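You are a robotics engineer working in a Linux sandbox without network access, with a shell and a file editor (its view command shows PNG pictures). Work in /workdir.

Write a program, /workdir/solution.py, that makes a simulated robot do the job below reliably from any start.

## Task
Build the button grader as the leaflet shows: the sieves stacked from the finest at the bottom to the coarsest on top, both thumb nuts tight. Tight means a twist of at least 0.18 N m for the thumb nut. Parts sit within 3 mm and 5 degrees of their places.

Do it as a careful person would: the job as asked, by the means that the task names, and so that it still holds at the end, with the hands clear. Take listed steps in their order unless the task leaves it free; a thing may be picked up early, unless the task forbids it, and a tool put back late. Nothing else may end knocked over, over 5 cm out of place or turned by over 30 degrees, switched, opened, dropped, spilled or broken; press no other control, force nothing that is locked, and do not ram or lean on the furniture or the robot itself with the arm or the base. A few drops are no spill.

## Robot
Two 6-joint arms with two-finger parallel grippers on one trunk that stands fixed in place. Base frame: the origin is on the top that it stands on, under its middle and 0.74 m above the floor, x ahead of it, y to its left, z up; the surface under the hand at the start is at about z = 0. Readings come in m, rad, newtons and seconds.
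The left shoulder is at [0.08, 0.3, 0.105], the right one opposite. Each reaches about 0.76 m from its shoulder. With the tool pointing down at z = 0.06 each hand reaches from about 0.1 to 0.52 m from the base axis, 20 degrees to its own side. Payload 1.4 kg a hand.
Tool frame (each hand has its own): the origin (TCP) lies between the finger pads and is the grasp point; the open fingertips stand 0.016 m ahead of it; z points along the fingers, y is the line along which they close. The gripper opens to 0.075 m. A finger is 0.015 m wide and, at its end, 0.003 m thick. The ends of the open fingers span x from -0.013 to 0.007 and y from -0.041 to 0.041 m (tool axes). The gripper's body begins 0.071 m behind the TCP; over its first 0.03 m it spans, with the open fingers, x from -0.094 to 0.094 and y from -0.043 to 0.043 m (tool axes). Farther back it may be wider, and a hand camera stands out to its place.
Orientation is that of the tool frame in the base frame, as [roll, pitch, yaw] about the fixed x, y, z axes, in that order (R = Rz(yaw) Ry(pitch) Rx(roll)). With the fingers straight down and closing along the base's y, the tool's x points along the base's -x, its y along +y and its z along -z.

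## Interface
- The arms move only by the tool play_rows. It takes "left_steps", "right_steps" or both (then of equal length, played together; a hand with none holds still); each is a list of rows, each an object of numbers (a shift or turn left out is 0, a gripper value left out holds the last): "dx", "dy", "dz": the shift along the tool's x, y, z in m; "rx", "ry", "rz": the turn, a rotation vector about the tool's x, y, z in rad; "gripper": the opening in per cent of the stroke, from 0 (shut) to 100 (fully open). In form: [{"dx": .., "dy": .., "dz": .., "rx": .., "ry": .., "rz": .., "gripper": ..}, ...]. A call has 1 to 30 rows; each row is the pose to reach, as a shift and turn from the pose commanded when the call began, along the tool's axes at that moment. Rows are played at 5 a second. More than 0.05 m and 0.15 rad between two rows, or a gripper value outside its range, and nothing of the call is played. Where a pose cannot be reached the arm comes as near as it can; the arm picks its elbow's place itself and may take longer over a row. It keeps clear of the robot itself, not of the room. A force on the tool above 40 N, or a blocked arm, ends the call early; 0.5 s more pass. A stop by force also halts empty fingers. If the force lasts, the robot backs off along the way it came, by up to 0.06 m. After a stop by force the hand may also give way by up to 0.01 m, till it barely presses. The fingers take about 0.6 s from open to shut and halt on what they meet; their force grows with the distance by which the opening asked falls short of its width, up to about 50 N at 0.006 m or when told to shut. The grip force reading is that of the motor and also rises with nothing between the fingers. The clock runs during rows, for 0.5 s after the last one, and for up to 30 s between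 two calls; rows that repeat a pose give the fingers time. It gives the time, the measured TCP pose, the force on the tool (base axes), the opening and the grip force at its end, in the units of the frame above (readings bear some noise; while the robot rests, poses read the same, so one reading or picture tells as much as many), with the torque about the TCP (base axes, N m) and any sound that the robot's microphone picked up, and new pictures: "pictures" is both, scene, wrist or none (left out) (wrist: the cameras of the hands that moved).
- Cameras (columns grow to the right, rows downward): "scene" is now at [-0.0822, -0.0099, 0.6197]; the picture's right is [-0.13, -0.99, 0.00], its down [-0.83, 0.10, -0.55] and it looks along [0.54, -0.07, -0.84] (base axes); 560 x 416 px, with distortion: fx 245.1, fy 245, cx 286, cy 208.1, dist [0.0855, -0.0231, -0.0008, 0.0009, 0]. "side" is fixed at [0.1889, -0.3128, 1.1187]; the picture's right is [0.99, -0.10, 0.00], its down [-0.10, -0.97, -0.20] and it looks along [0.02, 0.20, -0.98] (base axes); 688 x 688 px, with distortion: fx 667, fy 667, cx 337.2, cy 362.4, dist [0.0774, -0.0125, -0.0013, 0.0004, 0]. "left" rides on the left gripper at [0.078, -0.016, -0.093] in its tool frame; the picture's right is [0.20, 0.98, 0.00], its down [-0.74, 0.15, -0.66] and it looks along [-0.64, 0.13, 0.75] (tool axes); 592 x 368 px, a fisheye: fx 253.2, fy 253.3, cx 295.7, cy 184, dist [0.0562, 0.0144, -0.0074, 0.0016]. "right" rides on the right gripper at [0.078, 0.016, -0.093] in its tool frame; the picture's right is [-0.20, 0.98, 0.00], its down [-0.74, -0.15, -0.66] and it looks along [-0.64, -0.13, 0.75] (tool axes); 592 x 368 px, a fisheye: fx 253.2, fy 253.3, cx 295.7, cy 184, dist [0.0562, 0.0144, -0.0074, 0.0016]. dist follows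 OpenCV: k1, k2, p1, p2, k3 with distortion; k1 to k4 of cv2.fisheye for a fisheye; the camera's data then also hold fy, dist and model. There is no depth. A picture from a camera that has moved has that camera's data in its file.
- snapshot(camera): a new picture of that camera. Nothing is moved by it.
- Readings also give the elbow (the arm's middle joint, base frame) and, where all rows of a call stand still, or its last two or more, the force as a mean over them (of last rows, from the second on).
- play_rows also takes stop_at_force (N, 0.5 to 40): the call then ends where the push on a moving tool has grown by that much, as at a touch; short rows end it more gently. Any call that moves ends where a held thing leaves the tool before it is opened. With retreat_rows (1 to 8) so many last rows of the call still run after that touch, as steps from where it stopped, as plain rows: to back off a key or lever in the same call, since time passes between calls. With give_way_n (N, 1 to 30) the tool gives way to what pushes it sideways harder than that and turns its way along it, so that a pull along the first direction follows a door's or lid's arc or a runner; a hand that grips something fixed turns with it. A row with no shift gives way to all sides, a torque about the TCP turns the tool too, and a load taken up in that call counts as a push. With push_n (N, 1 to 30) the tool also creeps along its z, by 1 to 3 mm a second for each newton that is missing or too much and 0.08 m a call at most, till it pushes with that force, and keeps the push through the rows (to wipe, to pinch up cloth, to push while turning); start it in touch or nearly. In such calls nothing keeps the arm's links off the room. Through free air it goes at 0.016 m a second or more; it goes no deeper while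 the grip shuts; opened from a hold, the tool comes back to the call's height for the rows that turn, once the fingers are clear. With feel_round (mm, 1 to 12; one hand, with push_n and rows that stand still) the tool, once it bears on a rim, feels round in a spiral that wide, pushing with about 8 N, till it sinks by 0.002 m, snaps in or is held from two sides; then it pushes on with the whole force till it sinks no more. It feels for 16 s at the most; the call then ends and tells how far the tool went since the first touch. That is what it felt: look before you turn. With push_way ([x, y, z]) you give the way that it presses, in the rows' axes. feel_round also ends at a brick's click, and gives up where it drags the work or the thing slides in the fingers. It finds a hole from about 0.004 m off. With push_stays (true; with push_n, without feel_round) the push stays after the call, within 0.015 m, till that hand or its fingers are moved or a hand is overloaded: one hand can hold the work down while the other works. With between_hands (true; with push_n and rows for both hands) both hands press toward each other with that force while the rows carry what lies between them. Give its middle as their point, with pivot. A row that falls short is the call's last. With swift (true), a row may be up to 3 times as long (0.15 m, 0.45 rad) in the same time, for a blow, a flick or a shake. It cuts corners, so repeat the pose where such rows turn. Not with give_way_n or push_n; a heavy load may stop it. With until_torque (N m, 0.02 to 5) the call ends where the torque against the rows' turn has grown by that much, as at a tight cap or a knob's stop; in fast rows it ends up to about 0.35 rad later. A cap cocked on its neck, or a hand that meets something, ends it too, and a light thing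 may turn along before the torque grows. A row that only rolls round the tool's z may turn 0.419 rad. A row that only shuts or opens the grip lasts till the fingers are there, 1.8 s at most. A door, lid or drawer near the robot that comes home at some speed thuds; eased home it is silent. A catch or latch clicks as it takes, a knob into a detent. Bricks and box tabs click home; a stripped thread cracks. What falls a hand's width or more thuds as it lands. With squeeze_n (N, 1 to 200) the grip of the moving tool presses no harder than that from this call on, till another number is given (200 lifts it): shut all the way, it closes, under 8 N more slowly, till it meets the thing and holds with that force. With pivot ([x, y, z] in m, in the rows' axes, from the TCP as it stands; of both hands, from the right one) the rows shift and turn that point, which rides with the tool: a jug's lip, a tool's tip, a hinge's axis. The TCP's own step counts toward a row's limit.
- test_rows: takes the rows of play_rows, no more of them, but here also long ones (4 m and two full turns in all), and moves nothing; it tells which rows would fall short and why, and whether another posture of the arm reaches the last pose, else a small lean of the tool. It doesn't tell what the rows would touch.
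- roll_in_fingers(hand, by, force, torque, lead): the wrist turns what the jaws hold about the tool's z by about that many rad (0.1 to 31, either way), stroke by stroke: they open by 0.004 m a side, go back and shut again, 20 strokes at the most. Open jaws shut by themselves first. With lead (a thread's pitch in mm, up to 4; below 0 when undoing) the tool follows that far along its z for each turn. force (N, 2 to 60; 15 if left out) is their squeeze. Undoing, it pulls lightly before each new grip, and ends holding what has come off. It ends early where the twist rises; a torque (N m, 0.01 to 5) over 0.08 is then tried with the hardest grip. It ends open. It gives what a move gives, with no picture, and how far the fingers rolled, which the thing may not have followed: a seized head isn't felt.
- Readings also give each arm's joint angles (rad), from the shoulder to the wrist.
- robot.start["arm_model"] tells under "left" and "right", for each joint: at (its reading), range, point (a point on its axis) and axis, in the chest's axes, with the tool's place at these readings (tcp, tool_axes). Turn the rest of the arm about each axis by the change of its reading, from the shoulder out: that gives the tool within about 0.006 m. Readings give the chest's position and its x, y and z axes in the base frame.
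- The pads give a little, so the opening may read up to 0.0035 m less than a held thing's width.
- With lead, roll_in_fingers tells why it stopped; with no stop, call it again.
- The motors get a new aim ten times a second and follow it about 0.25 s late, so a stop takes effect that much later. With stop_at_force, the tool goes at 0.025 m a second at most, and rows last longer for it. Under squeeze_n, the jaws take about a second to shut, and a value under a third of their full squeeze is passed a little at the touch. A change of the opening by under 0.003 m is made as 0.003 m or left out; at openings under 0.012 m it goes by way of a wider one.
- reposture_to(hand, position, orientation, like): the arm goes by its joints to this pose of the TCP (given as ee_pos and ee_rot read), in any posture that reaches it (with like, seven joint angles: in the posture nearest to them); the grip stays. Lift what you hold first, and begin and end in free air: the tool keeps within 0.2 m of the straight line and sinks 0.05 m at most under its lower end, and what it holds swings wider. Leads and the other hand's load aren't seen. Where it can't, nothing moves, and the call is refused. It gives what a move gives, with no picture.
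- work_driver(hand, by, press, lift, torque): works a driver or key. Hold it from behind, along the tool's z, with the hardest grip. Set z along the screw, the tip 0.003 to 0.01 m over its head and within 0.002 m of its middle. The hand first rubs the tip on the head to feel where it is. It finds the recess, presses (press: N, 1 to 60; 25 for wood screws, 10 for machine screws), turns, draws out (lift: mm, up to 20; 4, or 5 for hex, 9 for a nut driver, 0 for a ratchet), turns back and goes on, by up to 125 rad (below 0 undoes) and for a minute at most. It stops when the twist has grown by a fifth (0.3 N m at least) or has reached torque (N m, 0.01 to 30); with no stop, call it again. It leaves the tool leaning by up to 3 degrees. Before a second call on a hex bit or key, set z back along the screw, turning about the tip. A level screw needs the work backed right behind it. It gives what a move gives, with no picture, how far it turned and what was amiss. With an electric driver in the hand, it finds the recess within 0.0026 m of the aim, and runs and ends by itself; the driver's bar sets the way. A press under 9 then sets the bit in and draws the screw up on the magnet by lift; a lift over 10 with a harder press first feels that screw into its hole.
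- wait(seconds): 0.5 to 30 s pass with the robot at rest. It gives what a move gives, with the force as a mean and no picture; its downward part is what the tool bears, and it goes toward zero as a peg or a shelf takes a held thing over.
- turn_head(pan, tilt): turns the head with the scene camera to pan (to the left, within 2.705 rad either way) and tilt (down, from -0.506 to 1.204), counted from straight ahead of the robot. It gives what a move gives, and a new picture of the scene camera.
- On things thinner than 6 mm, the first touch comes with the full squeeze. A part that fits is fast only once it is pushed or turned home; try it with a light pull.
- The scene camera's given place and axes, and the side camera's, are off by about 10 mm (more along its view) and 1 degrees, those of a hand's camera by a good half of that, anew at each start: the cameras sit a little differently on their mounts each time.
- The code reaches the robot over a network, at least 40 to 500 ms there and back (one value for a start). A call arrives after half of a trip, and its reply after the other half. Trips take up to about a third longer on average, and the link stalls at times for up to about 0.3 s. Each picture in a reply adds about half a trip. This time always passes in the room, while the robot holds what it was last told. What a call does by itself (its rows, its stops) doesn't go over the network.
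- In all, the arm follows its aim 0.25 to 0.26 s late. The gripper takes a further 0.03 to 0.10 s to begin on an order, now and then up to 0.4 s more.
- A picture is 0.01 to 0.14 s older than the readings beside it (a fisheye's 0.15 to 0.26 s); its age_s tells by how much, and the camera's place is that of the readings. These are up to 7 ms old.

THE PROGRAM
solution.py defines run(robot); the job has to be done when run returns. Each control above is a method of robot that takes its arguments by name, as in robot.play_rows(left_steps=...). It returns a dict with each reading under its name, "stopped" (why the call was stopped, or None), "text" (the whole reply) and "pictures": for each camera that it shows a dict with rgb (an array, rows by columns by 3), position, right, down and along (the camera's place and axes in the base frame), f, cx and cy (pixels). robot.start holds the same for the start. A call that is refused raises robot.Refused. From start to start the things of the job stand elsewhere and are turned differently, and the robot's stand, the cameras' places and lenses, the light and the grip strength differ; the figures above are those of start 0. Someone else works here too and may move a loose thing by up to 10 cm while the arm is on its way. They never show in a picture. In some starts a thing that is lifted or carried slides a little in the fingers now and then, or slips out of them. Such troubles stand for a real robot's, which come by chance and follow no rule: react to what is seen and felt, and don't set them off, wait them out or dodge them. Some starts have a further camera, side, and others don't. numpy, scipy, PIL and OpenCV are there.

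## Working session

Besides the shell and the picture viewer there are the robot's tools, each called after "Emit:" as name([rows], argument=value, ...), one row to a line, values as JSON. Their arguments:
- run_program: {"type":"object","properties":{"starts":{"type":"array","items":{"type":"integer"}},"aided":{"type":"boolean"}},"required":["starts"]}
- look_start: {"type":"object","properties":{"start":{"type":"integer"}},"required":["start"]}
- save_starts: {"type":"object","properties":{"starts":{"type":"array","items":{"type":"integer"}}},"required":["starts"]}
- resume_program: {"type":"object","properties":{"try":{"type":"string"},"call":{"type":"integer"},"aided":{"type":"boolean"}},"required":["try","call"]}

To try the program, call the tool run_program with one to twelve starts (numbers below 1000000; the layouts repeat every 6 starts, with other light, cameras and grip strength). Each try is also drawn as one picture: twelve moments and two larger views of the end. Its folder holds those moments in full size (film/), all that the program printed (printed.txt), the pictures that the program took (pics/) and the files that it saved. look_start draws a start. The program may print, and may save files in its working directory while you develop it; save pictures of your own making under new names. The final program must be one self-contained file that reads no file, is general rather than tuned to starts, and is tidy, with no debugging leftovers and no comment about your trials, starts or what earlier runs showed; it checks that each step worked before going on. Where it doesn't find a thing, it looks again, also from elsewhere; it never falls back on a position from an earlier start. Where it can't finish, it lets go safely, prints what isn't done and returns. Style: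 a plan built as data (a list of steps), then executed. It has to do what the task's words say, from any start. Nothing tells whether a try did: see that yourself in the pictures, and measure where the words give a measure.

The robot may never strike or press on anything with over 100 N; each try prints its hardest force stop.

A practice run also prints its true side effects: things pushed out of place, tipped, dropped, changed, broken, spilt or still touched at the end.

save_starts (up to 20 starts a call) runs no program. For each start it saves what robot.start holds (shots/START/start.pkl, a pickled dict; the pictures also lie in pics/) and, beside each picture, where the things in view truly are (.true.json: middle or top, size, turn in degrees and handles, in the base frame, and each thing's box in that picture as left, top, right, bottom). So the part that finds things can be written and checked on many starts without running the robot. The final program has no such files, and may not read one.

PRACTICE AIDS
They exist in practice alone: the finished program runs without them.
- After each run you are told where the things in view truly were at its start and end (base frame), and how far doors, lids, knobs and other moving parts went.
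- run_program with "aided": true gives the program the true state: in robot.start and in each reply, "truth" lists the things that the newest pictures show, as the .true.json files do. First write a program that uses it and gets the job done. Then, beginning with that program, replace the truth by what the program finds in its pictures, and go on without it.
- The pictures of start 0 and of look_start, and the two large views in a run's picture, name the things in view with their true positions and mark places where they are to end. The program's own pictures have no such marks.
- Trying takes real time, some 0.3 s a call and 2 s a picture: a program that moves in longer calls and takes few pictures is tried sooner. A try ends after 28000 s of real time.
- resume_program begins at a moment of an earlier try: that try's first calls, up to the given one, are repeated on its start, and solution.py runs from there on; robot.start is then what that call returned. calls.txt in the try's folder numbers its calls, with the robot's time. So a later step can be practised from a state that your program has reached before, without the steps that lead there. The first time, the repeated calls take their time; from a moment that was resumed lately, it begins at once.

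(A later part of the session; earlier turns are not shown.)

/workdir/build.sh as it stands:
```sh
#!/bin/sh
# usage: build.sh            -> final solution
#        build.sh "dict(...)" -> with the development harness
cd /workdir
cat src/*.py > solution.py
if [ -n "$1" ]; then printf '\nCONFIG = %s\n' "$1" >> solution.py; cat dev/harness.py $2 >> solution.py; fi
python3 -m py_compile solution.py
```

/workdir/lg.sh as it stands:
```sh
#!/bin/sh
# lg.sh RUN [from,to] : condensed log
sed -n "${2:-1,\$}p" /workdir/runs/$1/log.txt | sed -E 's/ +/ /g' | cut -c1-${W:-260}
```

```bash
cd /workdir && cat src/g_work.py
```

```text
# ---------------------------------------------------------------- the work

PAD = np.array([-0.5, 0.0, 12.0]) * MM
HOVER = 60 * MM
PITCH = 1.25 * MM
TIGHT = 0.26


class Hold:
    """How a kind of part is gripped: where, how wide open, how hard, and what the opening then reads; in mm and N."""

    def __init__(self, height, opening, width, squeeze=200, rim=0.0, along=(0,)):
        self.opening, self.width, self.squeeze = opening * MM, np.array(width) * MM, squeeze
        self.spots = [np.array([x, y, height]) * MM for x in along for y in {rim, -rim}]
        self.centred = not rim
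        self.slide = spread(1.0, 1.0, 1.0, 0.0) if rim else np.array([MM, 0.2 * MM, MM, 0.2 * DEG, DEG, 0.1 * DEG])

    def grips(self):
        return [(tilt, tool_pose(spot, 0.0, tilt) @ pose(-PAD)) for spot in self.spots for tilt in np.arange(15, 51, 5) * DEG]

    def fits(self, opening):
        return self.width[0] < opening < self.width[1]


HOLDS = {PAN: Hold(15, 24, (1.5, 9), rim=48.5), LID: Hold(18, 46, (19, 28)), BAR: Hold(8.5, 50, (23, 31), along=(0, -20, -40)),
         WASHER: Hold(7.5, 44, (17, 26), squeeze=8), NUT: Hold(9.5, 52, (27, 35)),
         **{shape: Hold(19, 24, (1.5, 9), rim=48.5) for shape in SIEVES.values()}}


class Seat:
    """Where a part belongs on the base and how it goes in; in mm and degrees.

    It slides in by depth. Its edge that leads lies so far from its middle; it leans toward that edge.
    A part that is screwed on is first turned by sweep."""

    def __init__(self, height, depth, edge=0.0, lean=0.0, sweep=0.0, x=0.0):
        self.local = flat(x * MM, 0.0, height * MM)
        self.depth, self.edge, self.lean, self.sweep = depth, edge * MM, lean * DEG, sweep * DEG

    def at(self, yaw, height=0.0, way=np.zeros(3)):
        """The part with its leading edge, which lies the given way, at a height in mm."""
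        edge, lean = self.edge * way, turn(self.lean * np.cross(UP, way))
        return self.local @ pose(edge + height * MM * UP, lean) @ flat(*-edge, yaw)

    def stages(self, yaw, way):
        return [self.at(yaw, self.depth + 25, way), self.at(yaw - self.sweep / 2, self.depth / 2, way), self.at(yaw - self.sweep)]


class Worker:
    def __init__(self, robot):
        self.robot, self.body = robot, Body(robot)
        self.arms = self.body.arms
        self.scene = Scene(self.arms)
        self.space = Space(self.scene)
        self.things, self.base = self.scene.things, self.scene.base
        self.body.on_move = self.scene.moved
        self.homes = {}
        self.failures = 0

    # ---- moving

    def other(self, arm):
        return self.arms[HANDS[1 - HANDS.index(arm.name)]]

    def go(self, arm, target, opening=None):
        goal, room = arm.reach(target)
        if room < -2 * DEG:
            raise Trouble(f"the {arm.name} hand cannot reach that far")
        path = self.space.route(arm, goal, max(arm.opening, opening or 0.0))
        self.body.follow(arm, path, 0.7 if arm.held else 1.0, opening)
        if self.body.stopped:
            raise Trouble(f"the {arm.name} arm was stopped: {self.body.stopped}")

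    def park(self, arm):
        if np.abs(arm.joints - arm.rest).max() > 5 * DEG:
            self.go(arm, arm.chain.forward(arm.rest))

    def rise(self, arm, by):
        """Lift the hand; where the wrist is at its limit, the fingers lean more as they go."""
        targets = np.array([raised(arm.tool, by) @ pose(rotation=turn((0, -lean * DEG, 0))) for lean in range(0, 31, 3)])
        self.body.line(arm, targets[np.argmax(np.minimum(arm.reach(targets, near=True)[1], 1 * DEG))])

    def vantage(self, arm, point, distance, across=None, tilts=(-10, 0, 10, 20, 30, 40)):
        """A tool pose from which the hand's camera has a point in the open part of its picture, or None.

        If a heading is given, the view runs across it as far as it can."""
        natural = np.arctan2(*(point[:2] - arm.chain.foot)[::-1])
        sight = arm.mount[:3, 3] + distance * np.array([-np.sin(24 * DEG), 0, np.cos(24 * DEG)])
        tilt, turned = np.array(list(itertools.product(tilts, range(-75, 76, 15)))).T * DEG
        poses = [tool_pose(point, natural + a, b) @ pose(-sight) for a, b in zip(turned, tilt)]
        merit = self.space.merit(arm, poses, FULL_OPENING)
        liking = merit - 0.8 * np.abs(tilt - tilt[0]) - (0.6 * np.abs(turned) if across is None else np.abs(np.cos(natural + turned - across)))
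        best = np.argmax(np.where(merit > 1.4, liking, -np.inf))
        return poses[best] if merit[best] > 1.4 else None

    # ---- looking

    def snap(self, name):
        return self.body.take(self.robot.snapshot(camera=name))["pictures"][name]

    def look(self, *names, things=None, search=False):
        """Update the things, or everything, from new pictures; gives each thing's best score."""
        self.body.take(self.robot.wait(seconds=0.5))
        self.scene.drift()
        scores = {}
        for name in names:
            view = self.scene.view(name, self.snap(name))
            if search:
                self.scene.balance(view)
            for thing, score in (self.scene.observe(view, things) if things else self.scene.inspect(view, search)).items():
                scores[thing] = max(score, scores.get(thing, 0.0))
        return scores

    def calibrate(self, name):
        arm = self.arms[name]
        self.body.line(arm, tool_pose(np.r_[arm.chain.foot + (0.3, 0), 0.3], 0.0, 45 * DEG), 1.0)
        for heading in (0.0, -0.3, 0.3, 0.6):
            self.go(arm, tool_pose(np.r_[arm.chain.foot + (0.34, 0), 0.36], heading * arm.side, 85 * DEG))
            supports = []
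            for opening in (FULL_OPENING, 0.04):
                self.body.grip(arm, opening)
                self.body.take(self.robot.wait(seconds=0.5))
                supports.append(self.scene.calibrate(name, self.snap(name)))
            self.note("fingers", *supports)
            if min(supports) > 0.8:
                return
        raise Trouble(f"the {name} camera does not show its fingers clearly")

    def visit(self, arm, point, distance):
        """Search round a point with the camera of a free hand; tells whether it could be brought there."""
        target = None if arm.held else self.vantage(arm, point, distance)
        if target is not None:
            self.go(arm, target, FULL_OPENING)
            self.look(arm.name, search=True)
        return target is not None

    def tour(self):
        """Visit places all over the table with the hand cameras, and yield after each look."""
        for reach, bearings, distance in ((0.3, (-50, 0, 45), 0.26), (0.17, (-60, 30), 0.22), (0.42, (-35, 0, 30), 0.22),
                                          (0.28, (-80, -25, 20, 75), 0.2)):
            for bearing, arm in itertools.product(bearings, self.arms.values()):
                if bearing < -30 and self.other(arm).tool[1, 3] * arm.side > -0.25:
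                    self.park(self.other(arm))
                a = bearing * arm.side * DEG
                if self.visit(arm, np.r_[arm.chain.foot + reach * np.array([np.cos(a), np.sin(a)]), 0.0], distance):
                    yield

    def hunt(self, thing):
        """Look closely where a thing was lost, then from the head, then all over the table, and yield after each look."""
        place = thing.pose[:3, 3] if thing.parent else None
        for arm in sorted(self.arms.values(), key=lambda a: -a.side * place[1]) if thing.parent else ():
            self.park(self.other(arm))
            yield self.visit(arm, place, 0.22)
        yield self.look("scene", search=True)
        yield from self.tour()

    def survey(self):
        self.body.take(self.robot.turn_head(pan=0.0, tilt=1.0))
        self.look("scene", search=True)
        if not self.base.known:
            raise Trouble("the base is not in view")
        for count, _ in enumerate(self.tour()):
            if count >= 5 and all(thing.known for thing in self.things.values()):
                break
        self.scene.sort_pairs()

    def find(self, thing):
        if not thing.known and not any(thing.known for _ in self.hunt(thing)):
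            raise Trouble(f"the {thing.name} is nowhere to be seen")

    def watch(self, arm, *names):
        """Look at the held part, which may have slid in the fingers, and at what is built; gives their scores."""
        thing = arm.held
        for doubt in (0.5, 3.0, 8.0):
            if not HOLDS[thing.shape].fits(arm.opening):
                break
            thing.loosen(doubt * HOLDS[thing.shape].slide)
            scores = self.look(arm.name, *names, things=self.scene.built())
            if scores.get(thing, 0.0) > FOUND:
                return scores
        raise Trouble(f"the {thing.name} is no longer seen in the fingers")

    def witness(self, arm, point):
        """Bring the other hand's camera to see a point of the base from the side; gives the cameras that then help."""
        helper = self.other(arm)
        for distance in (0.2, 0.24, 0.29):
            target = self.vantage(helper, apply(self.base.pose, point), distance, heading_of(arm.tool), (45, 35, 55, 25, 65))
            if target is not None:
                self.go(helper, target, FULL_OPENING)
                self.look(helper.name, things=[thing for thing in self.scene.built() if thing is not arm.held])
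                arm.held.loosen(2.0 * HOLDS[arm.held.shape].slide)
                return [helper.name]
        return ["scene"]

    # ---- taking

    def best_turn(self, arm, thing, poses_at, outmost):
        """The merit and the best turn of a part's axes, given the tool poses needed for each turn."""
        yaws = np.arange(0, 2 * np.pi, thing.shape.period or 15 * DEG)
        poses = np.array([poses_at(yaw) for yaw in yaws])
        T = poses[:, poses.shape[1] // 2]
        turned = wrap(heading_of(T) - np.arctan2(*(T[:, :2, 3] - arm.chain.foot).T[::-1]))
        merit, some = np.full(len(yaws), -9.0), np.abs(turned) < 110 * DEG
        found = self.space.merit(arm, poses[some].reshape(-1, 4, 4), HOLDS[thing.shape].opening, thing, True, outmost)
        found = found.reshape(some.sum(), poses.shape[1]).min(1)
        merit[some] = np.where(found > 0, found - 0.15 * np.abs(turned[some]), -9.0)
        merit += 0.05 * self.failures * self.space.random.normal(size=len(yaws))
        return merit.max(), yaws[merit.argmax()]

    def choose(self, thing, seat):
        """The best arm and grip, and the turns of the part's axes where it is taken and where it is put."""
        best, lying, base, way = (0.0, None), thing.pose, self.base.pose, self.inward(seat)
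        outmost = max(LEAFLET_SIDE, apply(lying, thing.shape.corners)[:, 0].max() + 0.01)
        for arm in self.arms.values():
            for tilt, grip in HOLDS[thing.shape].grips():
                take, first = self.best_turn(arm, thing, lambda yaw: [
                    raised(lying @ flat(0, 0, 0, yaw) @ grip, lift) for lift in (0.0, HOVER)], outmost)
                put, last = self.best_turn(arm, thing, lambda yaw: [
                    base @ stage @ grip for stage in seat.stages(yaw, way)], outmost)
                worth = take + 1.5 * put - 0.5 * abs(tilt - 27 * DEG) - 4 * abs(grip[0, 3]) + 2 * arm.side * lying[1, 3]
                best = max(best, (worth, (arm, grip, first, last)), key=lambda b: b[0])
        if best[1] is None:
            self.scene.lose(thing)
            raise Trouble(f"no hand can bring the {thing.name} to its place")
        self.note("chose", best[0], best[1][0].name, lean_of(best[1][1]) / DEG, twist_of(pose(best[1][1][:3, 3])))
        return best[1]

    def confirm(self, arm, thing):
        """See that a part still lies where the hand is bound for."""
        before = thing.pose
        thing.loosen(spread(1.0, 1.0 * thing.propped, 1.0 * thing.propped, 0.5 * bool(thing.shape.period)))
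        if self.look(arm.name).get(thing, 0.0) < FOUND:
            self.scene.lose(thing)
        if not thing.known or norm(thing.pose[:3, 3] - before[:3, 3]) > 0.02:
            raise Trouble(f"the {thing.name} is no longer where it was")

    def pick(self, thing, seat):
        """Take a part; gives the arm, and the turn at which the part is to be put."""
        hold = HOLDS[thing.shape]
        self.find(self.base)
        self.find(thing)
        arm, grip, yaw, final = self.choose(thing, seat)
        thing.hang_on(thing.parent, yaw)
        self.park(self.other(arm))
        self.go(arm, raised(thing.pose @ grip, HOVER), hold.opening)
        self.confirm(arm, thing)
        self.body.line(arm, raised(thing.pose @ grip, thing.shape.height - apply(grip, PAD)[2] + 14 * MM))
        self.confirm(arm, thing)
        self.body.line(arm, thing.pose @ grip)
        self.confirm(arm, thing)
        self.body.settle(arm, thing.pose @ grip, spread(1.0, 1.0, 1.2, 1.5), point=PAD)
        self.body.grip(arm, 0.0, hold.squeeze)
        if not hold.fits(arm.opening):
            self.body.grip(arm, hold.opening)
            raise Trouble(f"the fingers missed the {thing.name}")
        if not thing.propped or thing not in self.homes:
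            self.homes[thing] = flat(*thing.pose[:2, 3], 0.0, yaw_of(thing.pose))
        arm.held = thing
        thing.hang_on(self.scene.hands[arm.name])
        thing.loosen(spread(2.0, 0.7, 2.0, 1.5) if hold.centred else spread(4.0, 2.0, 2.5, 0.0))
        if hold.centred:
            square = inverse(grip)[:3, :3]
            lean = turn_of(square.T @ thing.local[:3, :3])[1]
            thing.expect(pose(thing.local[:3, 3] * (1, 0, 1), square @ turn((0, lean, 0))), np.array([1, 0.4 * MM, 1, 0.5 * DEG, 1, 0.3 * DEG]))
        self.rise(arm, HOVER)
        self.watch(arm)
        return arm, final

    # ---- placing

    def astray(self, seat):
        """How far the part that a seat rests on lies from the base's axis."""
        lower = [thing.local[:3, 3] for thing in self.scene.known()
                 if thing.parent is self.base and thing.local[2, 3] < seat.local[2, 3] - 12 * MM]
        return max(lower, key=lambda p: p[2], default=np.zeros(3)) * (1, 1, 0)

    def inward(self, seat):
        """The way in which a part's play in its seat takes it toward the base's axis."""
        return unit((0, 0.2 * MM, 0) - self.astray(seat))

    def line_up(self, arm, goal, point, within, *names):
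        """Look and nudge by turns, till the held part rests at its goal; the point of it counts most."""
        for rounds in range(12):
            self.watch(arm, *names)
            target, spot = goal() @ inverse(arm.held.local), apply(arm.held.local, point)
            miss = arm.miss(target, spot)[0]
            self.note("hover", miss)
            if close(miss, within * max(1.0, 0.4 + rounds / 8)):
                return
            if close(miss, 2 * within + spread(2.0, 2.0, 0.0, 1.0)):
                self.body.settle(arm, target, 0.8 * within, 2, spot)
            else:
                self.carry(arm, goal())
        raise Trouble(f"the {arm.held.name} cannot be lined up with its place")

    def fetch(self, arm, place):
        """Bring the held part by a clear way to a place over the base, and see that the base still stands under it."""
        for _ in range(3):
            self.go(arm, self.base.pose @ place @ inverse(arm.held.local))
            before = self.base.pose
            if not any(score > FOUND for thing, score in self.watch(arm).items() if thing is not arm.held):
                self.base.loosen(spread(1.0, 0.0, 0.0, 0.5))
                if self.look("scene", things=[self.base]).get(self.base, 1.0) < 0.3:
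                    self.scene.lose(self.base)
                    self.find(self.base)
            if norm(self.base.pose[:3, 3] - before[:3, 3]) < 0.015:
                return
        raise Trouble("the base does not stay in its place")

    def carry(self, arm, goal, speed=0.3, **options):
        """Move the held part straight to a pose."""
        self.body.line(arm, goal @ inverse(arm.held.local), speed, **options)

    def sink(self, arm, depth):
        self.body.follow(arm, [arm.joints - depth * arm.arc()[0]], 0.1, free=False)

    def height_in(self, thing, seat, points=(0, 0, 0)):
        """How far the highest of some points of a part is over its seat."""
        return apply(inverse(self.base.pose @ seat.local) @ thing.pose, points)[..., 2].max()

    def let_go(self, arm, opening):
        thing = arm.held
        self.body.grip(arm, opening)
        arm.held = None
        thing.hang_on(self.base)

    def sits(self, thing, place, *names):
        """See whether a part that has been let go lies level and low in its place."""
        place = place @ flat(0, 0, 0, yaw_of(thing.local))
        thing.put(self.base, place, spread(2.5, 2.5, 2.5, 1.0 * bool(thing.shape.period)))
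        self.base.loosen(spread(0.7, 0.0, 0.0, 0.3))
        score = self.look(*names, things=self.scene.built()).get(thing, 0.0)
        off = thing.local[:3, 3] - place[:3, 3]
        proud = off[2] + min(thing.shape.radius, 0.05) * lean_of(thing.local)
        self.note("sits", off / MM, lean_of(thing.local) / DEG, proud / MM, score)
        if score < FOUND:
            self.scene.lose(thing)
        if not thing.known or proud > 2.5 * MM or norm(off[:2]) > (2.6 + self.failures) * MM:
            return False
        thing.expect(shifted(place, off * (1, 1, 0)), spread(5.0, 0.1, 0.1, 5.0))
        return True

    def leave(self, arm, seat, *names):
        """Let go of a part in its seat, see that it sits there, and lift the hand clear."""
        thing = arm.held
        self.let_go(arm, min(arm.opening + 8 * MM, HOLDS[thing.shape].opening))
        seated = self.sits(thing, seat.local, arm.name, *names)
        self.body.grip(arm, HOLDS[thing.shape].opening - 4 * MM)
        self.rise(arm, 30 * MM)
        if not seated:
            raise Trouble(f"the {thing.name} does not sit right")

    def nest(self, arm, yaw, seat):
        """Set the held part in low edge first, draw it against the wall there, and let the far edge drop in."""
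        thing, way, play = arm.held, self.inward(seat), 1.6 * MM * bool(seat.lean)
        edge, low = turn((0, 0, -yaw)) @ (seat.edge * way), seat.depth - 3.5

        def goal(height, drawn):
            return self.base.pose @ shifted(seat.at(yaw, height, way), self.astray(seat) + drawn * way)

        def above():
            return shifted(goal(seat.depth - 1, -play), 5 * MM * arm.arc()[1])

        def inside():
            return goal(low, max(play, -self.astray(seat) @ way))

        self.fetch(arm, seat.at(yaw, seat.depth + 25, way))
        for lenience in (1.4, 1.8, 2.2, 2.8):
            self.carry(arm, above())
            self.line_up(arm, above, edge, spread(1.2, 2.0, 1.5, 4.0))
            for share in (0.6, 1.0):
                self.sink(arm, share * max(0.0, self.height_in(thing, seat, edge) - low * MM))
            self.note("down", miss_of(thing.pose, goal(low, -play), edge))
            self.body.settle(arm, inside() @ inverse(thing.local), spread(0.8, 1.5, 2.0, 4.0), 5, apply(thing.local, edge), False)
            self.note("drawn", miss_of(thing.pose, inside(), edge))
            self.watch(arm)
            self.note("seen", miss_of(thing.pose, inside(), edge))
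            if close(miss_of(thing.pose, inside(), edge), spread(lenience, 2 * lenience, 4.0, 15.0)):
                return self.leave(arm, seat)
            self.sink(arm, self.height_in(thing, seat, edge) - (seat.depth + 4) * MM)
        raise Trouble(f"the {thing.name} does not go into its place")

    def slip_on(self, arm, yaw, seat):
        """Line the held part's holes up with the studs, try them, and slide it down."""
        thing, holes = arm.held, np.outer((-1, 1), (POST_X * MM * (arm.held.shape is BAR), 0, 0))
        within = spread(0.8, 2.0, 0.8, 0.4) * (1, 1, 1, 3, 1, 1) if thing.shape is BAR else spread(0.8, 2.0, 2.5, 6.0)

        def goal():
            return shifted(self.base.pose @ shifted(seat.at(yaw, seat.depth), aside), 4 * MM * arm.arc()[1])

        def entered(depth):
            """Sink so many mm below the studs' tips, and see how far the holes have followed."""
            self.sink(arm, self.height_in(thing, seat) - (seat.depth - depth) * MM)
            self.watch(arm, *cameras)
            self.note("tried", depth, self.height_in(thing, seat, holes) / MM - seat.depth, np.round(arm.lag / DEG, 1).tolist())
            return seat.depth - self.height_in(thing, seat, holes) / MM

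        self.fetch(arm, seat.at(yaw, seat.depth + 25))
        cameras = self.witness(arm, seat.at(yaw, seat.depth)[:3, 3])
        for aside in np.vstack([np.zeros((2, 3)), circle(1.25 * MM, 0.0, 5)[[0, 2, 4, 1, 3]]]):
            self.carry(arm, goal())
            self.line_up(arm, goal, np.zeros(3), within, *cameras)
            if entered(6.0) > 0.5 and entered(11.0) > 4.0:
                self.carry(arm, self.base.pose @ seat.at(yaw, -1.0), 0.12, free=False, stop_at_force=25)
                return self.leave(arm, seat, *cameras)
            self.sink(arm, self.height_in(thing, seat) - (seat.depth + 5) * MM)
        raise Trouble(f"the {thing.name} does not go over its stud")

    def start_nut(self, arm, yaw, seat):
        """Press the held nut on its stud and turn it till the thread has caught."""
        nut = arm.held

        def goal():
            return shifted(self.base.pose @ seat.at(yaw, seat.depth + 3), 4 * MM * arm.arc()[1])

        self.fetch(arm, seat.at(yaw, seat.depth + 25))
        for _ in range(4):
            cameras = self.witness(arm, seat.at(yaw, seat.depth)[:3, 3])
            self.carry(arm, goal())
            self.line_up(arm, goal, np.zeros(3), spread(1.0, 2.2, 2.5, 8.0), *cameras)
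            self.park(self.other(arm))
            self.sink(arm, self.height_in(nut, seat) - (seat.depth + 1) * MM)
            self.twirl(arm, nut, seat.sweep, 0.6, press=4 * MM)
            self.watch(arm)
            off = miss_of(nut.pose, self.base.pose @ seat.at(yaw, seat.depth))
            self.note("started", -off, lean_of(nut.pose) / DEG)
            if -off[2] < 1.5 * MM and norm(off[:2]) < 3 * MM:
                self.let_go(arm, HOLDS[NUT].opening)
                if not self.sits(nut, seat.at(0.0, seat.depth), arm.name):
                    raise Trouble(f"the {nut.name} does not sit on its thread")
                return self.rise(arm, 25 * MM)
            self.twirl(arm, nut, -seat.sweep, 0.8)
            self.rise(arm, 8 * MM)
        raise Trouble(f"the {nut.name} does not catch its thread")

    # ---- screwing

    def twirl(self, arm, nut, angle, speed, press=0.0):
        """Turn the tool clockwise about a nut's axis."""
        start = raised(arm.tool, -press)
        angles = np.linspace(0, -angle, int(2 + abs(angle) / 0.1))
        self.body.trace(arm, [about(nut.pose[:3, 3], a) @ start for a in angles], speed, free=False)

    def widest_stroke(self, nut, seat):
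        """The arm, its grip, and the first and last heading of the widest clear turn about a nut in its seat."""
        best, hold, spot = (0.0, None), HOLDS[NUT], (self.base.pose @ seat.local)[:3, 3]
        for arm in self.arms.values():
            headings = np.arctan2(*(spot[:2] - arm.chain.foot)[::-1]) + np.arange(65, -66, -5) * DEG
            for tilt, grip in hold.grips():
                poses = [raised(flat(*spot, heading) @ grip, lift) for heading in headings for lift in (0.0, seat.depth * MM)]
                clear = self.space.merit(arm, poses, hold.opening, nut, True).reshape(-1, 2).min(1) > 1.3
                for first, last in np.flatnonzero(np.diff(np.r_[0, clear, 0])).reshape(-1, 2):
                    worth = headings[first] - headings[last - 1] - 1.2 * abs(tilt - 30 * DEG) - norm(spot[:2] - arm.chain.foot)
                    above = raised(flat(*spot, (headings[first] + headings[last - 1]) / 2) @ grip, (seat.depth + 25) * MM)
                    if arm.reach(above)[1] > 2 * DEG:
                        best = max(best, (worth + 0.6, (arm, grip, headings[first], headings[last - 1])), key=lambda b: b[0])
        if best[1] is None:
            raise Trouble(f"no hand can turn the {nut.name}")
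        self.note("stroke", best[1][0].name, 180 - lean_of(best[1][1]) / DEG, best[1][2] / DEG, best[1][3] / DEG)
        return best[1]

    def swing(self, arm, nut, grip, heading):
        """Turn the open hand round a nut to a heading."""
        now = heading + wrap(heading_of(arm.tool) - heading)
        headings = np.linspace(now, heading, int(2 + abs(heading - now) / 0.1))
        self.body.trace(arm, [flat(*nut.pose[:3, 3], h) @ grip for h in headings], 1.4)

    def stroke(self, arm, nut, seat, grip, first, last, squeeze=None):
        """Turn a nut by one stroke, or without a squeeze the open hand alone; gives the torque read at its end."""
        hold = HOLDS[NUT]
        self.swing(arm, nut, grip, first)
        self.track(arm, nut, seat)
        self.body.settle(arm, flat(*nut.pose[:3, 3], first) @ grip, spread(1.3, 1.8, 2.5, 5.0), 3, PAD)
        if squeeze:
            self.body.grip(arm, 0.0, squeeze)
            if not hold.fits(arm.opening):
                self.body.grip(arm, hold.opening)
                raise Trouble(f"the fingers missed the {nut.name}")
        self.twirl(arm, nut, first - last, 1.2)
        torque = (arm.torque + np.cross(arm.tool[:3, 3] - nut.pose[:3, 3], arm.force))[2]
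        self.note("turned", squeeze, torque, arm.torque * 100, arm.force, self.height_in(nut, seat) / MM, wrap(heading_of(arm.tool) - last) / DEG)
        self.body.grip(arm, hold.opening)
        return torque

    def tighten(self, name, seat):
        """Turn a nut down till it twice withstands the torque at its seat; the fingers slip before they can harm it."""
        nut = self.things[name]
        arm, grip, first, last = self.widest_stroke(nut, seat)
        self.park(self.other(arm))
        self.go(arm, flat(*raised(nut.pose, 22 * MM)[:3, 3], (first + last) / 2) @ grip, HOLDS[NUT].opening)
        self.track(arm, nut, seat)
        self.body.line(arm, flat(*nut.pose[:3, 3], (first + last) / 2) @ grip)
        friction, descent = [self.stroke(arm, nut, seat, grip, first, last)], PITCH * (first - last) / (2 * np.pi)
        squeeze, proofs, firm = 25, 0, False
        for _ in range(int(1.3 * (self.height_in(nut, seat) + 2 * MM) / descent) + 8):
            reading = self.stroke(arm, nut, seat, grip, min(first, last + 30 * DEG) if firm else first, last, squeeze)
            torque, low = reading - np.median(friction), self.height_in(nut, seat) < 2.5 * MM
            firm = low and torque > TIGHT / 2.5
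            if not low:
                friction.append(reading)
            if not firm:
                nut.nominal = raised(nut.nominal, -descent)
            elif torque > TIGHT and squeeze > 30:
                proofs += 1
            else:
                squeeze = min(max(squeeze + 4, 33), 50)
            if proofs == 2:
                break
        self.swing(arm, nut, grip, (first + last) / 2)
        self.rise(arm, 28 * MM)
        if proofs < 2:
            raise Trouble(f"the {nut.name} does not come tight at its seat")

    def track(self, arm, nut, seat):
        """See how far down its stud a nut is."""
        nut.loosen(spread(0.3, 0.3, 0.3, 0.0))
        nut.expect(seat.at(yaw_of(nut.local)), spread(0.3, 100.0, 0.3, 5.0))
        self.base.loosen(spread(0.8, 0.0, 0.0, 0.6))
        for _ in range(2):
            if self.look(arm.name, things=self.scene.built()).get(nut, 0.0) > FOUND:
                return
            nut.loosen(spread(2.0, 2.0, 0.0, 0.0))
        raise Trouble(f"the {nut.name} is not seen on its stud")

    def install(self, name, seat, method):
        method(self, *self.pick(self.things[name], seat), seat)

    # ---- when something has gone wrong

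    def put_back(self, arm):
        """Set the held part down where it was taken from the table."""
        thing, hold = arm.held, HOLDS[arm.held.shape]
        grip = inverse(thing.local)
        upright = tool_pose(grip[:3, 3], heading_of(grip), np.clip(np.pi - lean_of(grip), 15 * DEG, 50 * DEG))
        sunk = apply(upright @ thing.local, thing.shape.corners)[:, 2].min()

        def spot(yaw, lift):
            return raised(self.homes[thing] @ flat(0, 0, 0, yaw) @ upright, lift - sunk)

        yaw = self.best_turn(arm, thing, lambda yaw: [spot(yaw, 0.0), spot(yaw, HOVER)], Space.WALL_X)[1]
        self.park(self.other(arm))
        self.go(arm, spot(yaw, HOVER))
        self.body.line(arm, spot(yaw, -1.5 * MM), 0.3, free=False)
        self.body.grip(arm, hold.opening)
        arm.held = None
        thing.put(Ground, flat(*thing.pose[:2, 3], 0.0, yaw_of(thing.pose)), spread(4.0, 0.1, 0.1, 3.0 * bool(thing.shape.period)))
        self.rise(arm, HOVER)

    def recover(self):
        """Get both hands empty and clear."""
        for arm in self.arms.values():
            if arm.held and not HOLDS[arm.held.shape].fits(arm.opening):
                self.scene.lose(arm.held)
                arm.held = None
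            if self.space.gauge(arm, arm.joints[None], arm.opening)[0][0] < Space.MARGIN / 2:
                self.rise(arm, 40 * MM)
            if arm.held:
                self.put_back(arm)

    def retire(self):
        self.recover()
        for arm in self.arms.values():
            self.park(arm)

    def note(self, *what):
        pass
```

```bash
cd /workdir && cat src/h_plan.py && cat dev/harness.py && cat dev/xdrop.py
```

```text
# ---------------------------------------------------------------- the plan

TRIES = 7
STUDS = {"left": POST_X, "right": -POST_X}
NUT_SEATS = {side: Seat(226, 8, sweep=60, x=x) for side, x in STUDS.items()}
PLAN = [
    *((f"calibrate the {side} camera", Worker.calibrate, side) for side in HANDS),
    ("find the parts", Worker.survey),
    ("set the pan into the ring", Worker.install, "pan", Seat(8.7, 4), Worker.nest),
    *((f"stack the {tint} sieve", Worker.install, tint, Seat(28.7 + 24 * k, SPIGOT, 45.7, 5), Worker.nest)
      for k, tint in enumerate(SIEVE_COLOURS)),
    ("put the lid on", Worker.install, "lid", Seat(172.7, SPIGOT, 45.7, 5), Worker.nest),
    ("put the bar over the studs", Worker.install, "bar", Seat(SHOULDER, STUD_TOP - SHOULDER), Worker.slip_on),
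    *((f"put the {side} washer on", Worker.install, f"{side} washer", Seat(216, STUD_TOP - 216, x=x), Worker.slip_on)
      for side, x in STUDS.items()),
    *((f"start the {side} nut", Worker.install, f"{side} nut", seat, Worker.start_nut) for side, seat in NUT_SEATS.items()),
    *((f"tighten the {side} nut", Worker.tighten, f"{side} nut", seat) for side, seat in NUT_SEATS.items()),
    ("take the hands clear", Worker.retire),
]


def attempt(worker, what, action, *arguments):
    """Carry out one step, with fresh tries where it goes wrong; tells whether it is done."""
    for worker.failures in range(TRIES):
        try:
            if worker.failures:
                worker.recover()
            action(worker, *arguments)
            return True
        except (Trouble, worker.robot.Refused) as trouble:
            print(f"Trying to {what}: {trouble}.")
    return False


def execute(worker, plan):
    for done, step in enumerate(plan):
        if not attempt(worker, *step):
            attempt(worker, "let go safely", Worker.retire)
            print("Not done: " + "; ".join(what for what, *_ in plan[done:]) + ".")
            return
    print("The grader is built.")


def run(robot):
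    execute(Worker(robot), PLAN)


# ================================================================ development harness
import io, pickle, time, traceback, os, glob
np.set_printoptions(precision=1, suppress=True, linewidth=220, floatmode="fixed")
TRUE = {'grader base': 'base', 'catch pan': 'pan', 'sieve': 'sieve', 'grader lid': 'lid', 'clamp bar': 'bar', 'rubber washer': 'washer', 'thumb nut': 'nut'}
G = globals()


def _names():
    out = {k: v for k, v in G.items() if isinstance(v, (type, Shape)) and (isinstance(v, Shape) or v.__module__ == Shape.__module__)}
    out.update({'sieve ' + k: v for k, v in SIEVES.items()})
    return out


def freeze(obj):
    names = {id(v): k for k, v in _names().items()}

    class P(pickle.Pickler):
        def persistent_id(self, o):
            return 'robot' if isinstance(o, Spy) else names.get(id(o))
    f = io.BytesIO()
    P(f).dump(obj)
    return f.getvalue()


def thaw(data, robot=None):
    names = {**_names(), 'robot': robot}

    class U(pickle.Unpickler):
        def persistent_load(self, k):
            return names[k]
    w = U(io.BytesIO(data)).load()
    for hand in w.scene.hands.values():
        hand.arm.offset, hand.arm.play = w.scene.estimate.x[hand.offset], w.scene.estimate.x[hand.play]
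    return w


class Spy:
    def __init__(self, robot, calls=0):
        self.robot, self.start, self.Refused = robot, robot.start, robot.Refused
        self.calls, self.truth, self.time, self.pics, self.worker, self.trail = calls, [], 0.0, 0, None, []

    def __getattr__(self, name):
        def call(**kw):
            self.calls += 1
            reply = getattr(self.robot, name)(**kw)
            self.time = reply.get('time', self.time)
            self.trail.append((self.calls, name, kw,
                               {k: v for k, v in reply.items() if k not in ('pictures', 'text', 'truth')}))
            if reply.get('stopped'):
                log('STOPPED', reply['stopped'])
            if reply.get('sound'):
                log('SOUND', reply['sound'])
            if name == 'snapshot':
                self.pics += 1
                self.truth = reply.get('truth') or []
                if CONFIG.get('keep', True):
                    pic = reply['pictures'][kw['camera']]
                    with open('looks.pkl', 'ab') as f:
                        pickle.dump(dict(call=self.calls, cam=kw['camera'], pic={k: v for k, v in pic.items() if k != 'rgb'},
                                         png=cv2.imencode('.png', pic['rgb'][..., ::-1])[1], truth=self.truth, state=freeze(self.worker)), f)
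            return reply
        return call


def log(*a):
    with open('log.txt', 'a') as f:
        _print(f'[{SPY.calls} {SPY.time:.0f}s]', *a, file=f)


def say(*a, _print=print):
    log(*a)
    _print(f'[{SPY.calls}]', *a)


_print, print = print, say


def true_of(thing):
    kind = 'sieve' if thing.name in SIEVES else thing.name.split()[-1]
    c = apply(thing.pose, UP * thing.shape.height / 2)
    some = [t for t in SPY.truth if TRUE.get(t['name']) == kind]
    return (min(some, key=lambda t: norm(c - t['centre'])), c) if some else (None, c)


def err_of(thing):
    t, c = true_of(thing)
    if t is None:
        return '-'
    e = f"{(c - t['centre']) * 1000} tilt {lean_of(thing.pose) / DEG:.1f}/{t['tilt']}"
    return e + (f" yaw {wrap(yaw_of(thing.pose) / DEG - t['yaw'], 180):.1f}" if thing.shape.period else '')


def show(a):
    if isinstance(a, np.ndarray) and a.shape == (6,):
        return np.r_[a[:3] * 1000, a[3:] / DEG]
    return round(float(a), 2) if isinstance(a, (float, np.floating)) else a


def note(self, *what):
    log('  ', *map(show, what))


def look(self, *names, _look=Worker.look, **kw):
    scores = _look(self, *names, **kw)
    focus = [a.held for a in self.arms.values() if a.held] + [self.base] + ([FOCUS[0]] if FOCUS else [])
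    log('   look', *names, ' '.join(f'{t.name}:{s:.2f}' for t, s in scores.items() if t in focus or s < 0.6), '|', *(f'{t.name} {err_of(t)};' for t in dict.fromkeys(focus) if t.known))
    return scores


def pick(self, thing, *a, _pick=Worker.pick, **kw):
    FOCUS[:] = [thing]
    return _pick(self, thing, *a, **kw)


def follow(self, arm, path, *a, _follow=Body.follow, **kw):
    q, lag = arm.joints, arm.lag
    _follow(self, arm, path, *a, **kw)
    if CONFIG.get('joints'):
        log('     want', np.round((path[-1] - q) / DEG, 2).tolist(), 'over', np.round((arm.joints - path[-1]) / DEG, 2).tolist(),
            'lag', np.round(lag / DEG, 2).tolist(), np.round(arm.lag / DEG, 2).tolist())


def track(self, arm, nut, seat, _track=Worker.track):
    FOCUS[:] = [nut]
    _track(self, arm, nut, seat)
    t, b = true_of(nut)[0], true_of(self.base)[0]
    if t:
        log('   nut true', t['centre'], t.get('yaw'), 'base', b and b['centre'], b and b.get('yaw'))


Worker.track = track
Body.follow = follow
FOCUS = []
Worker.note, Worker.look, Worker.pick = note, look, pick


def attempt(worker, *step, _attempt=attempt):
    k = next((k for k, s in enumerate(PLAN) if s[0] == step[0]), None)
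    if k is not None:
        pickle.dump((k, freeze(worker)), open(f'ck_{SPY.calls}.pkl', 'wb'))
    log(f'STEP {k} {step[0]} t={SPY.time:.0f} pics={SPY.pics} cpu={time.process_time():.0f} real={time.time() - SPY.t0:.0f}')
    return _attempt(worker, *step)


def upgrade(worker):
    for arm in worker.arms.values():
        arm.__dict__.setdefault('way', np.zeros(6))
        arm.vigour = np.ones((2, 6))
    T = worker.things
    if 'nut 1' in T:
        for kind in ('nut', 'washer'):
            T['left ' + kind], T['right ' + kind] = T.pop(kind + ' 1'), T.pop(kind + ' 2')
        worker.scene.sort_pairs()


def run(robot):
    global SPY
    first = 0
    if CONFIG.get('resume'):
        folder, call = CONFIG['resume']
        if isinstance(folder, dict):
            folder, call = folder[min(folder, key=lambda t: abs(t - robot.start['time']))]
        SPY = Spy(robot, call)
        first, data = pickle.load(open(f'/workdir/runs/{folder}/ck_{call}.pkl', 'rb'))
        worker = thaw(data, SPY)
        first = CONFIG.get('first', first)
        for k, v in dict(homes={}, failures=0).items():
            worker.__dict__.setdefault(k, v)
        upgrade(worker)
    else:
        SPY = Spy(robot)
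        worker = Worker(SPY)
    SPY.worker, SPY.t0 = worker, time.time()
    try:
        if 'experiment' in G:
            return experiment(worker)
        execute(worker, PLAN[first:CONFIG.get('last')])
        pickle.dump((CONFIG.get('last'), freeze(worker)), open(f'ck_{SPY.calls}.pkl', 'wb'))
        say(f'END t={SPY.time:.0f} pics={SPY.pics} cpu={time.process_time():.0f} real={time.time() - SPY.t0:.0f}')
    except Exception:
        say(traceback.format_exc()[-900:])
    finally:
        pickle.dump(SPY.trail, open('trail.pkl', 'wb'))

DROPS = CONFIG.get('drops', {})


def fetch(self, arm, place, _fetch=Worker.fetch):
    spot = DROPS.pop(arm.held.name, None)
    if spot is None:
        return _fetch(self, arm, place)
    T = self.base.pose @ flat(*np.array(spot) * MM, yaw_of(place))
    poses = [T @ flat(0, 0, 0, a * DEG) @ inverse(arm.held.local) for a in range(-180, 180, 10)]
    self.go(arm, poses[np.argmax(self.space.merit(arm, poses, arm.opening))])
    self.body.grip(arm, arm.opening + 12 * MM)
    self.body.grip(arm, 0.0)
    raise Trouble('dropped on purpose')


Worker.fetch = fetch
```

```bash
cd /workdir && ./build.sh "dict(resume=('028_start19',576),last=16,drops={'right washer':(-45,0,250),'left nut':(75,48,265),'right nut':(-125,40,200)})" dev/xdrop.py && ls runs/028_start19 | head -30 && grep STEP runs/028_start19/log.txt
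```

```text
calls.txt
ck_476.pkl
ck_576.pkl
ck_642.pkl
film
film.png
log.txt
looks.pkl
pics
printed.txt
solution.py
trail.pkl
[476 0s] STEP 12 put the left washer on t=0 pics=0 cpu=1 real=0
[576 960s] STEP 13 put the right washer on t=960 pics=31 cpu=21 real=306
[641 1105s] STEP None let go safely t=1105 pics=50 cpu=38 real=463
```

Emit:
resume_program(try="028_start19", call=576, aided=true)

```text
start 19: the program ran to its end; ended at 2223 s after 650 calls; force stops 0; side effects: none; picture: runs/029_start19/film.png
truly, at the start (base frame, m): grader base middle [0.246, -0.065, 0.118], turned -96.0 degrees; catch pan middle [0.212, -0.249, 0.013], turned -85.0 degrees; sieve middle [0.369, 0.258, 0.015], turned -111.0 degrees; sieve middle [0.223, -0.397, 0.015], turned -115.0 degrees; sieve middle [0.206, 0.129, 0.015], turned -90.0 degrees; sieve middle [0.407, -0.262, 0.015], turned -88.0 degrees; sieve middle [0.216, 0.269, 0.015], turned -89.0 degrees; sieve middle [0.368, 0.13, 0.015], turned -72.0 degrees; grader lid middle [0.366, -0.397, 0.014], turned -89.0 degrees; clamp bar middle [0.409, -0.083, 0.007], turned -96.0 degrees; rubber washer middle [0.369, 0.392, 0.005], turned -63.0 degrees; rubber washer middle [0.317, -0.476, 0.005], turned -95.0 degrees; thumb nut middle [0.28, 0.367, 0.009], turned -84.0 degrees; thumb nut middle [0.195, -0.517, 0.009], turned -121.0 degrees; leaflet middle [0.554, 0.213, 0.133], turned -90.0 degrees
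truly, at the end (base frame, m): grader base middle [0.246, -0.065, 0.118], turned -96.0 degrees; catch pan middle [0.246, -0.065, 0.022], turned -46.0 degrees; sieve middle [0.245, -0.065, 0.044], turned -145.0 degrees; sieve middle [0.246, -0.065, 0.068], turned -2.0 degrees; sieve middle [0.247, -0.064, 0.092], turned -110.0 degrees; sieve middle [0.247, -0.064, 0.116], turned -29.0 degrees; sieve middle [0.248, -0.064, 0.14], turned -150.0 degrees; sieve middle [0.248, -0.064, 0.164], turned -64.0 degrees; grader lid middle [0.249, -0.064, 0.187], turned -22.0 degrees; clamp bar middle [0.246, -0.065, 0.21], turned -96.0 degrees; rubber washer middle [0.256, 0.02, 0.222], turned 114.0 degrees; rubber washer middle [0.236, -0.151, 0.222], turned -8.0 degrees; thumb nut middle [0.256, 0.021, 0.243], turned 138.0 degrees; thumb nut middle [0.219, -0.296, 0.009], turned -112.0 degrees; leaflet middle [0.554, 0.213, 0.133], turned -90.0 degrees
[596] Trying to put the right washer on: dropped on purpose.
[682] Trying to put the right washer on: the right washer is nowhere to be seen.
[754] Trying to start the left nut: dropped on purpose.
[813] Trying to start the right nut: dropped on purpose.
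[857] Trying to start the right nut: the right arm was stopped: row 18 (row 18: the arm would meet the robot's body; short by 0.005 m and 0.087 rad).
[858] Trying to start the right nut: the right arm was stopped: row 3 (row 3: the arm would meet the robot's body; short by 0.003 m and 0.07 rad).
[875] Trying to start the right nut: the fingers missed the right nut.
[967] Trying to start the right nut: the right nut does not catch its thread.
[1118] Trying to start the right nut: the right nut does not catch its thread.
[1219] Trying to start the right nut: the right nut does not catch its thread.
[1226] Not done: start the right nut.
[1226] END t=2222 pics=193 cpu=136 real=2353
```

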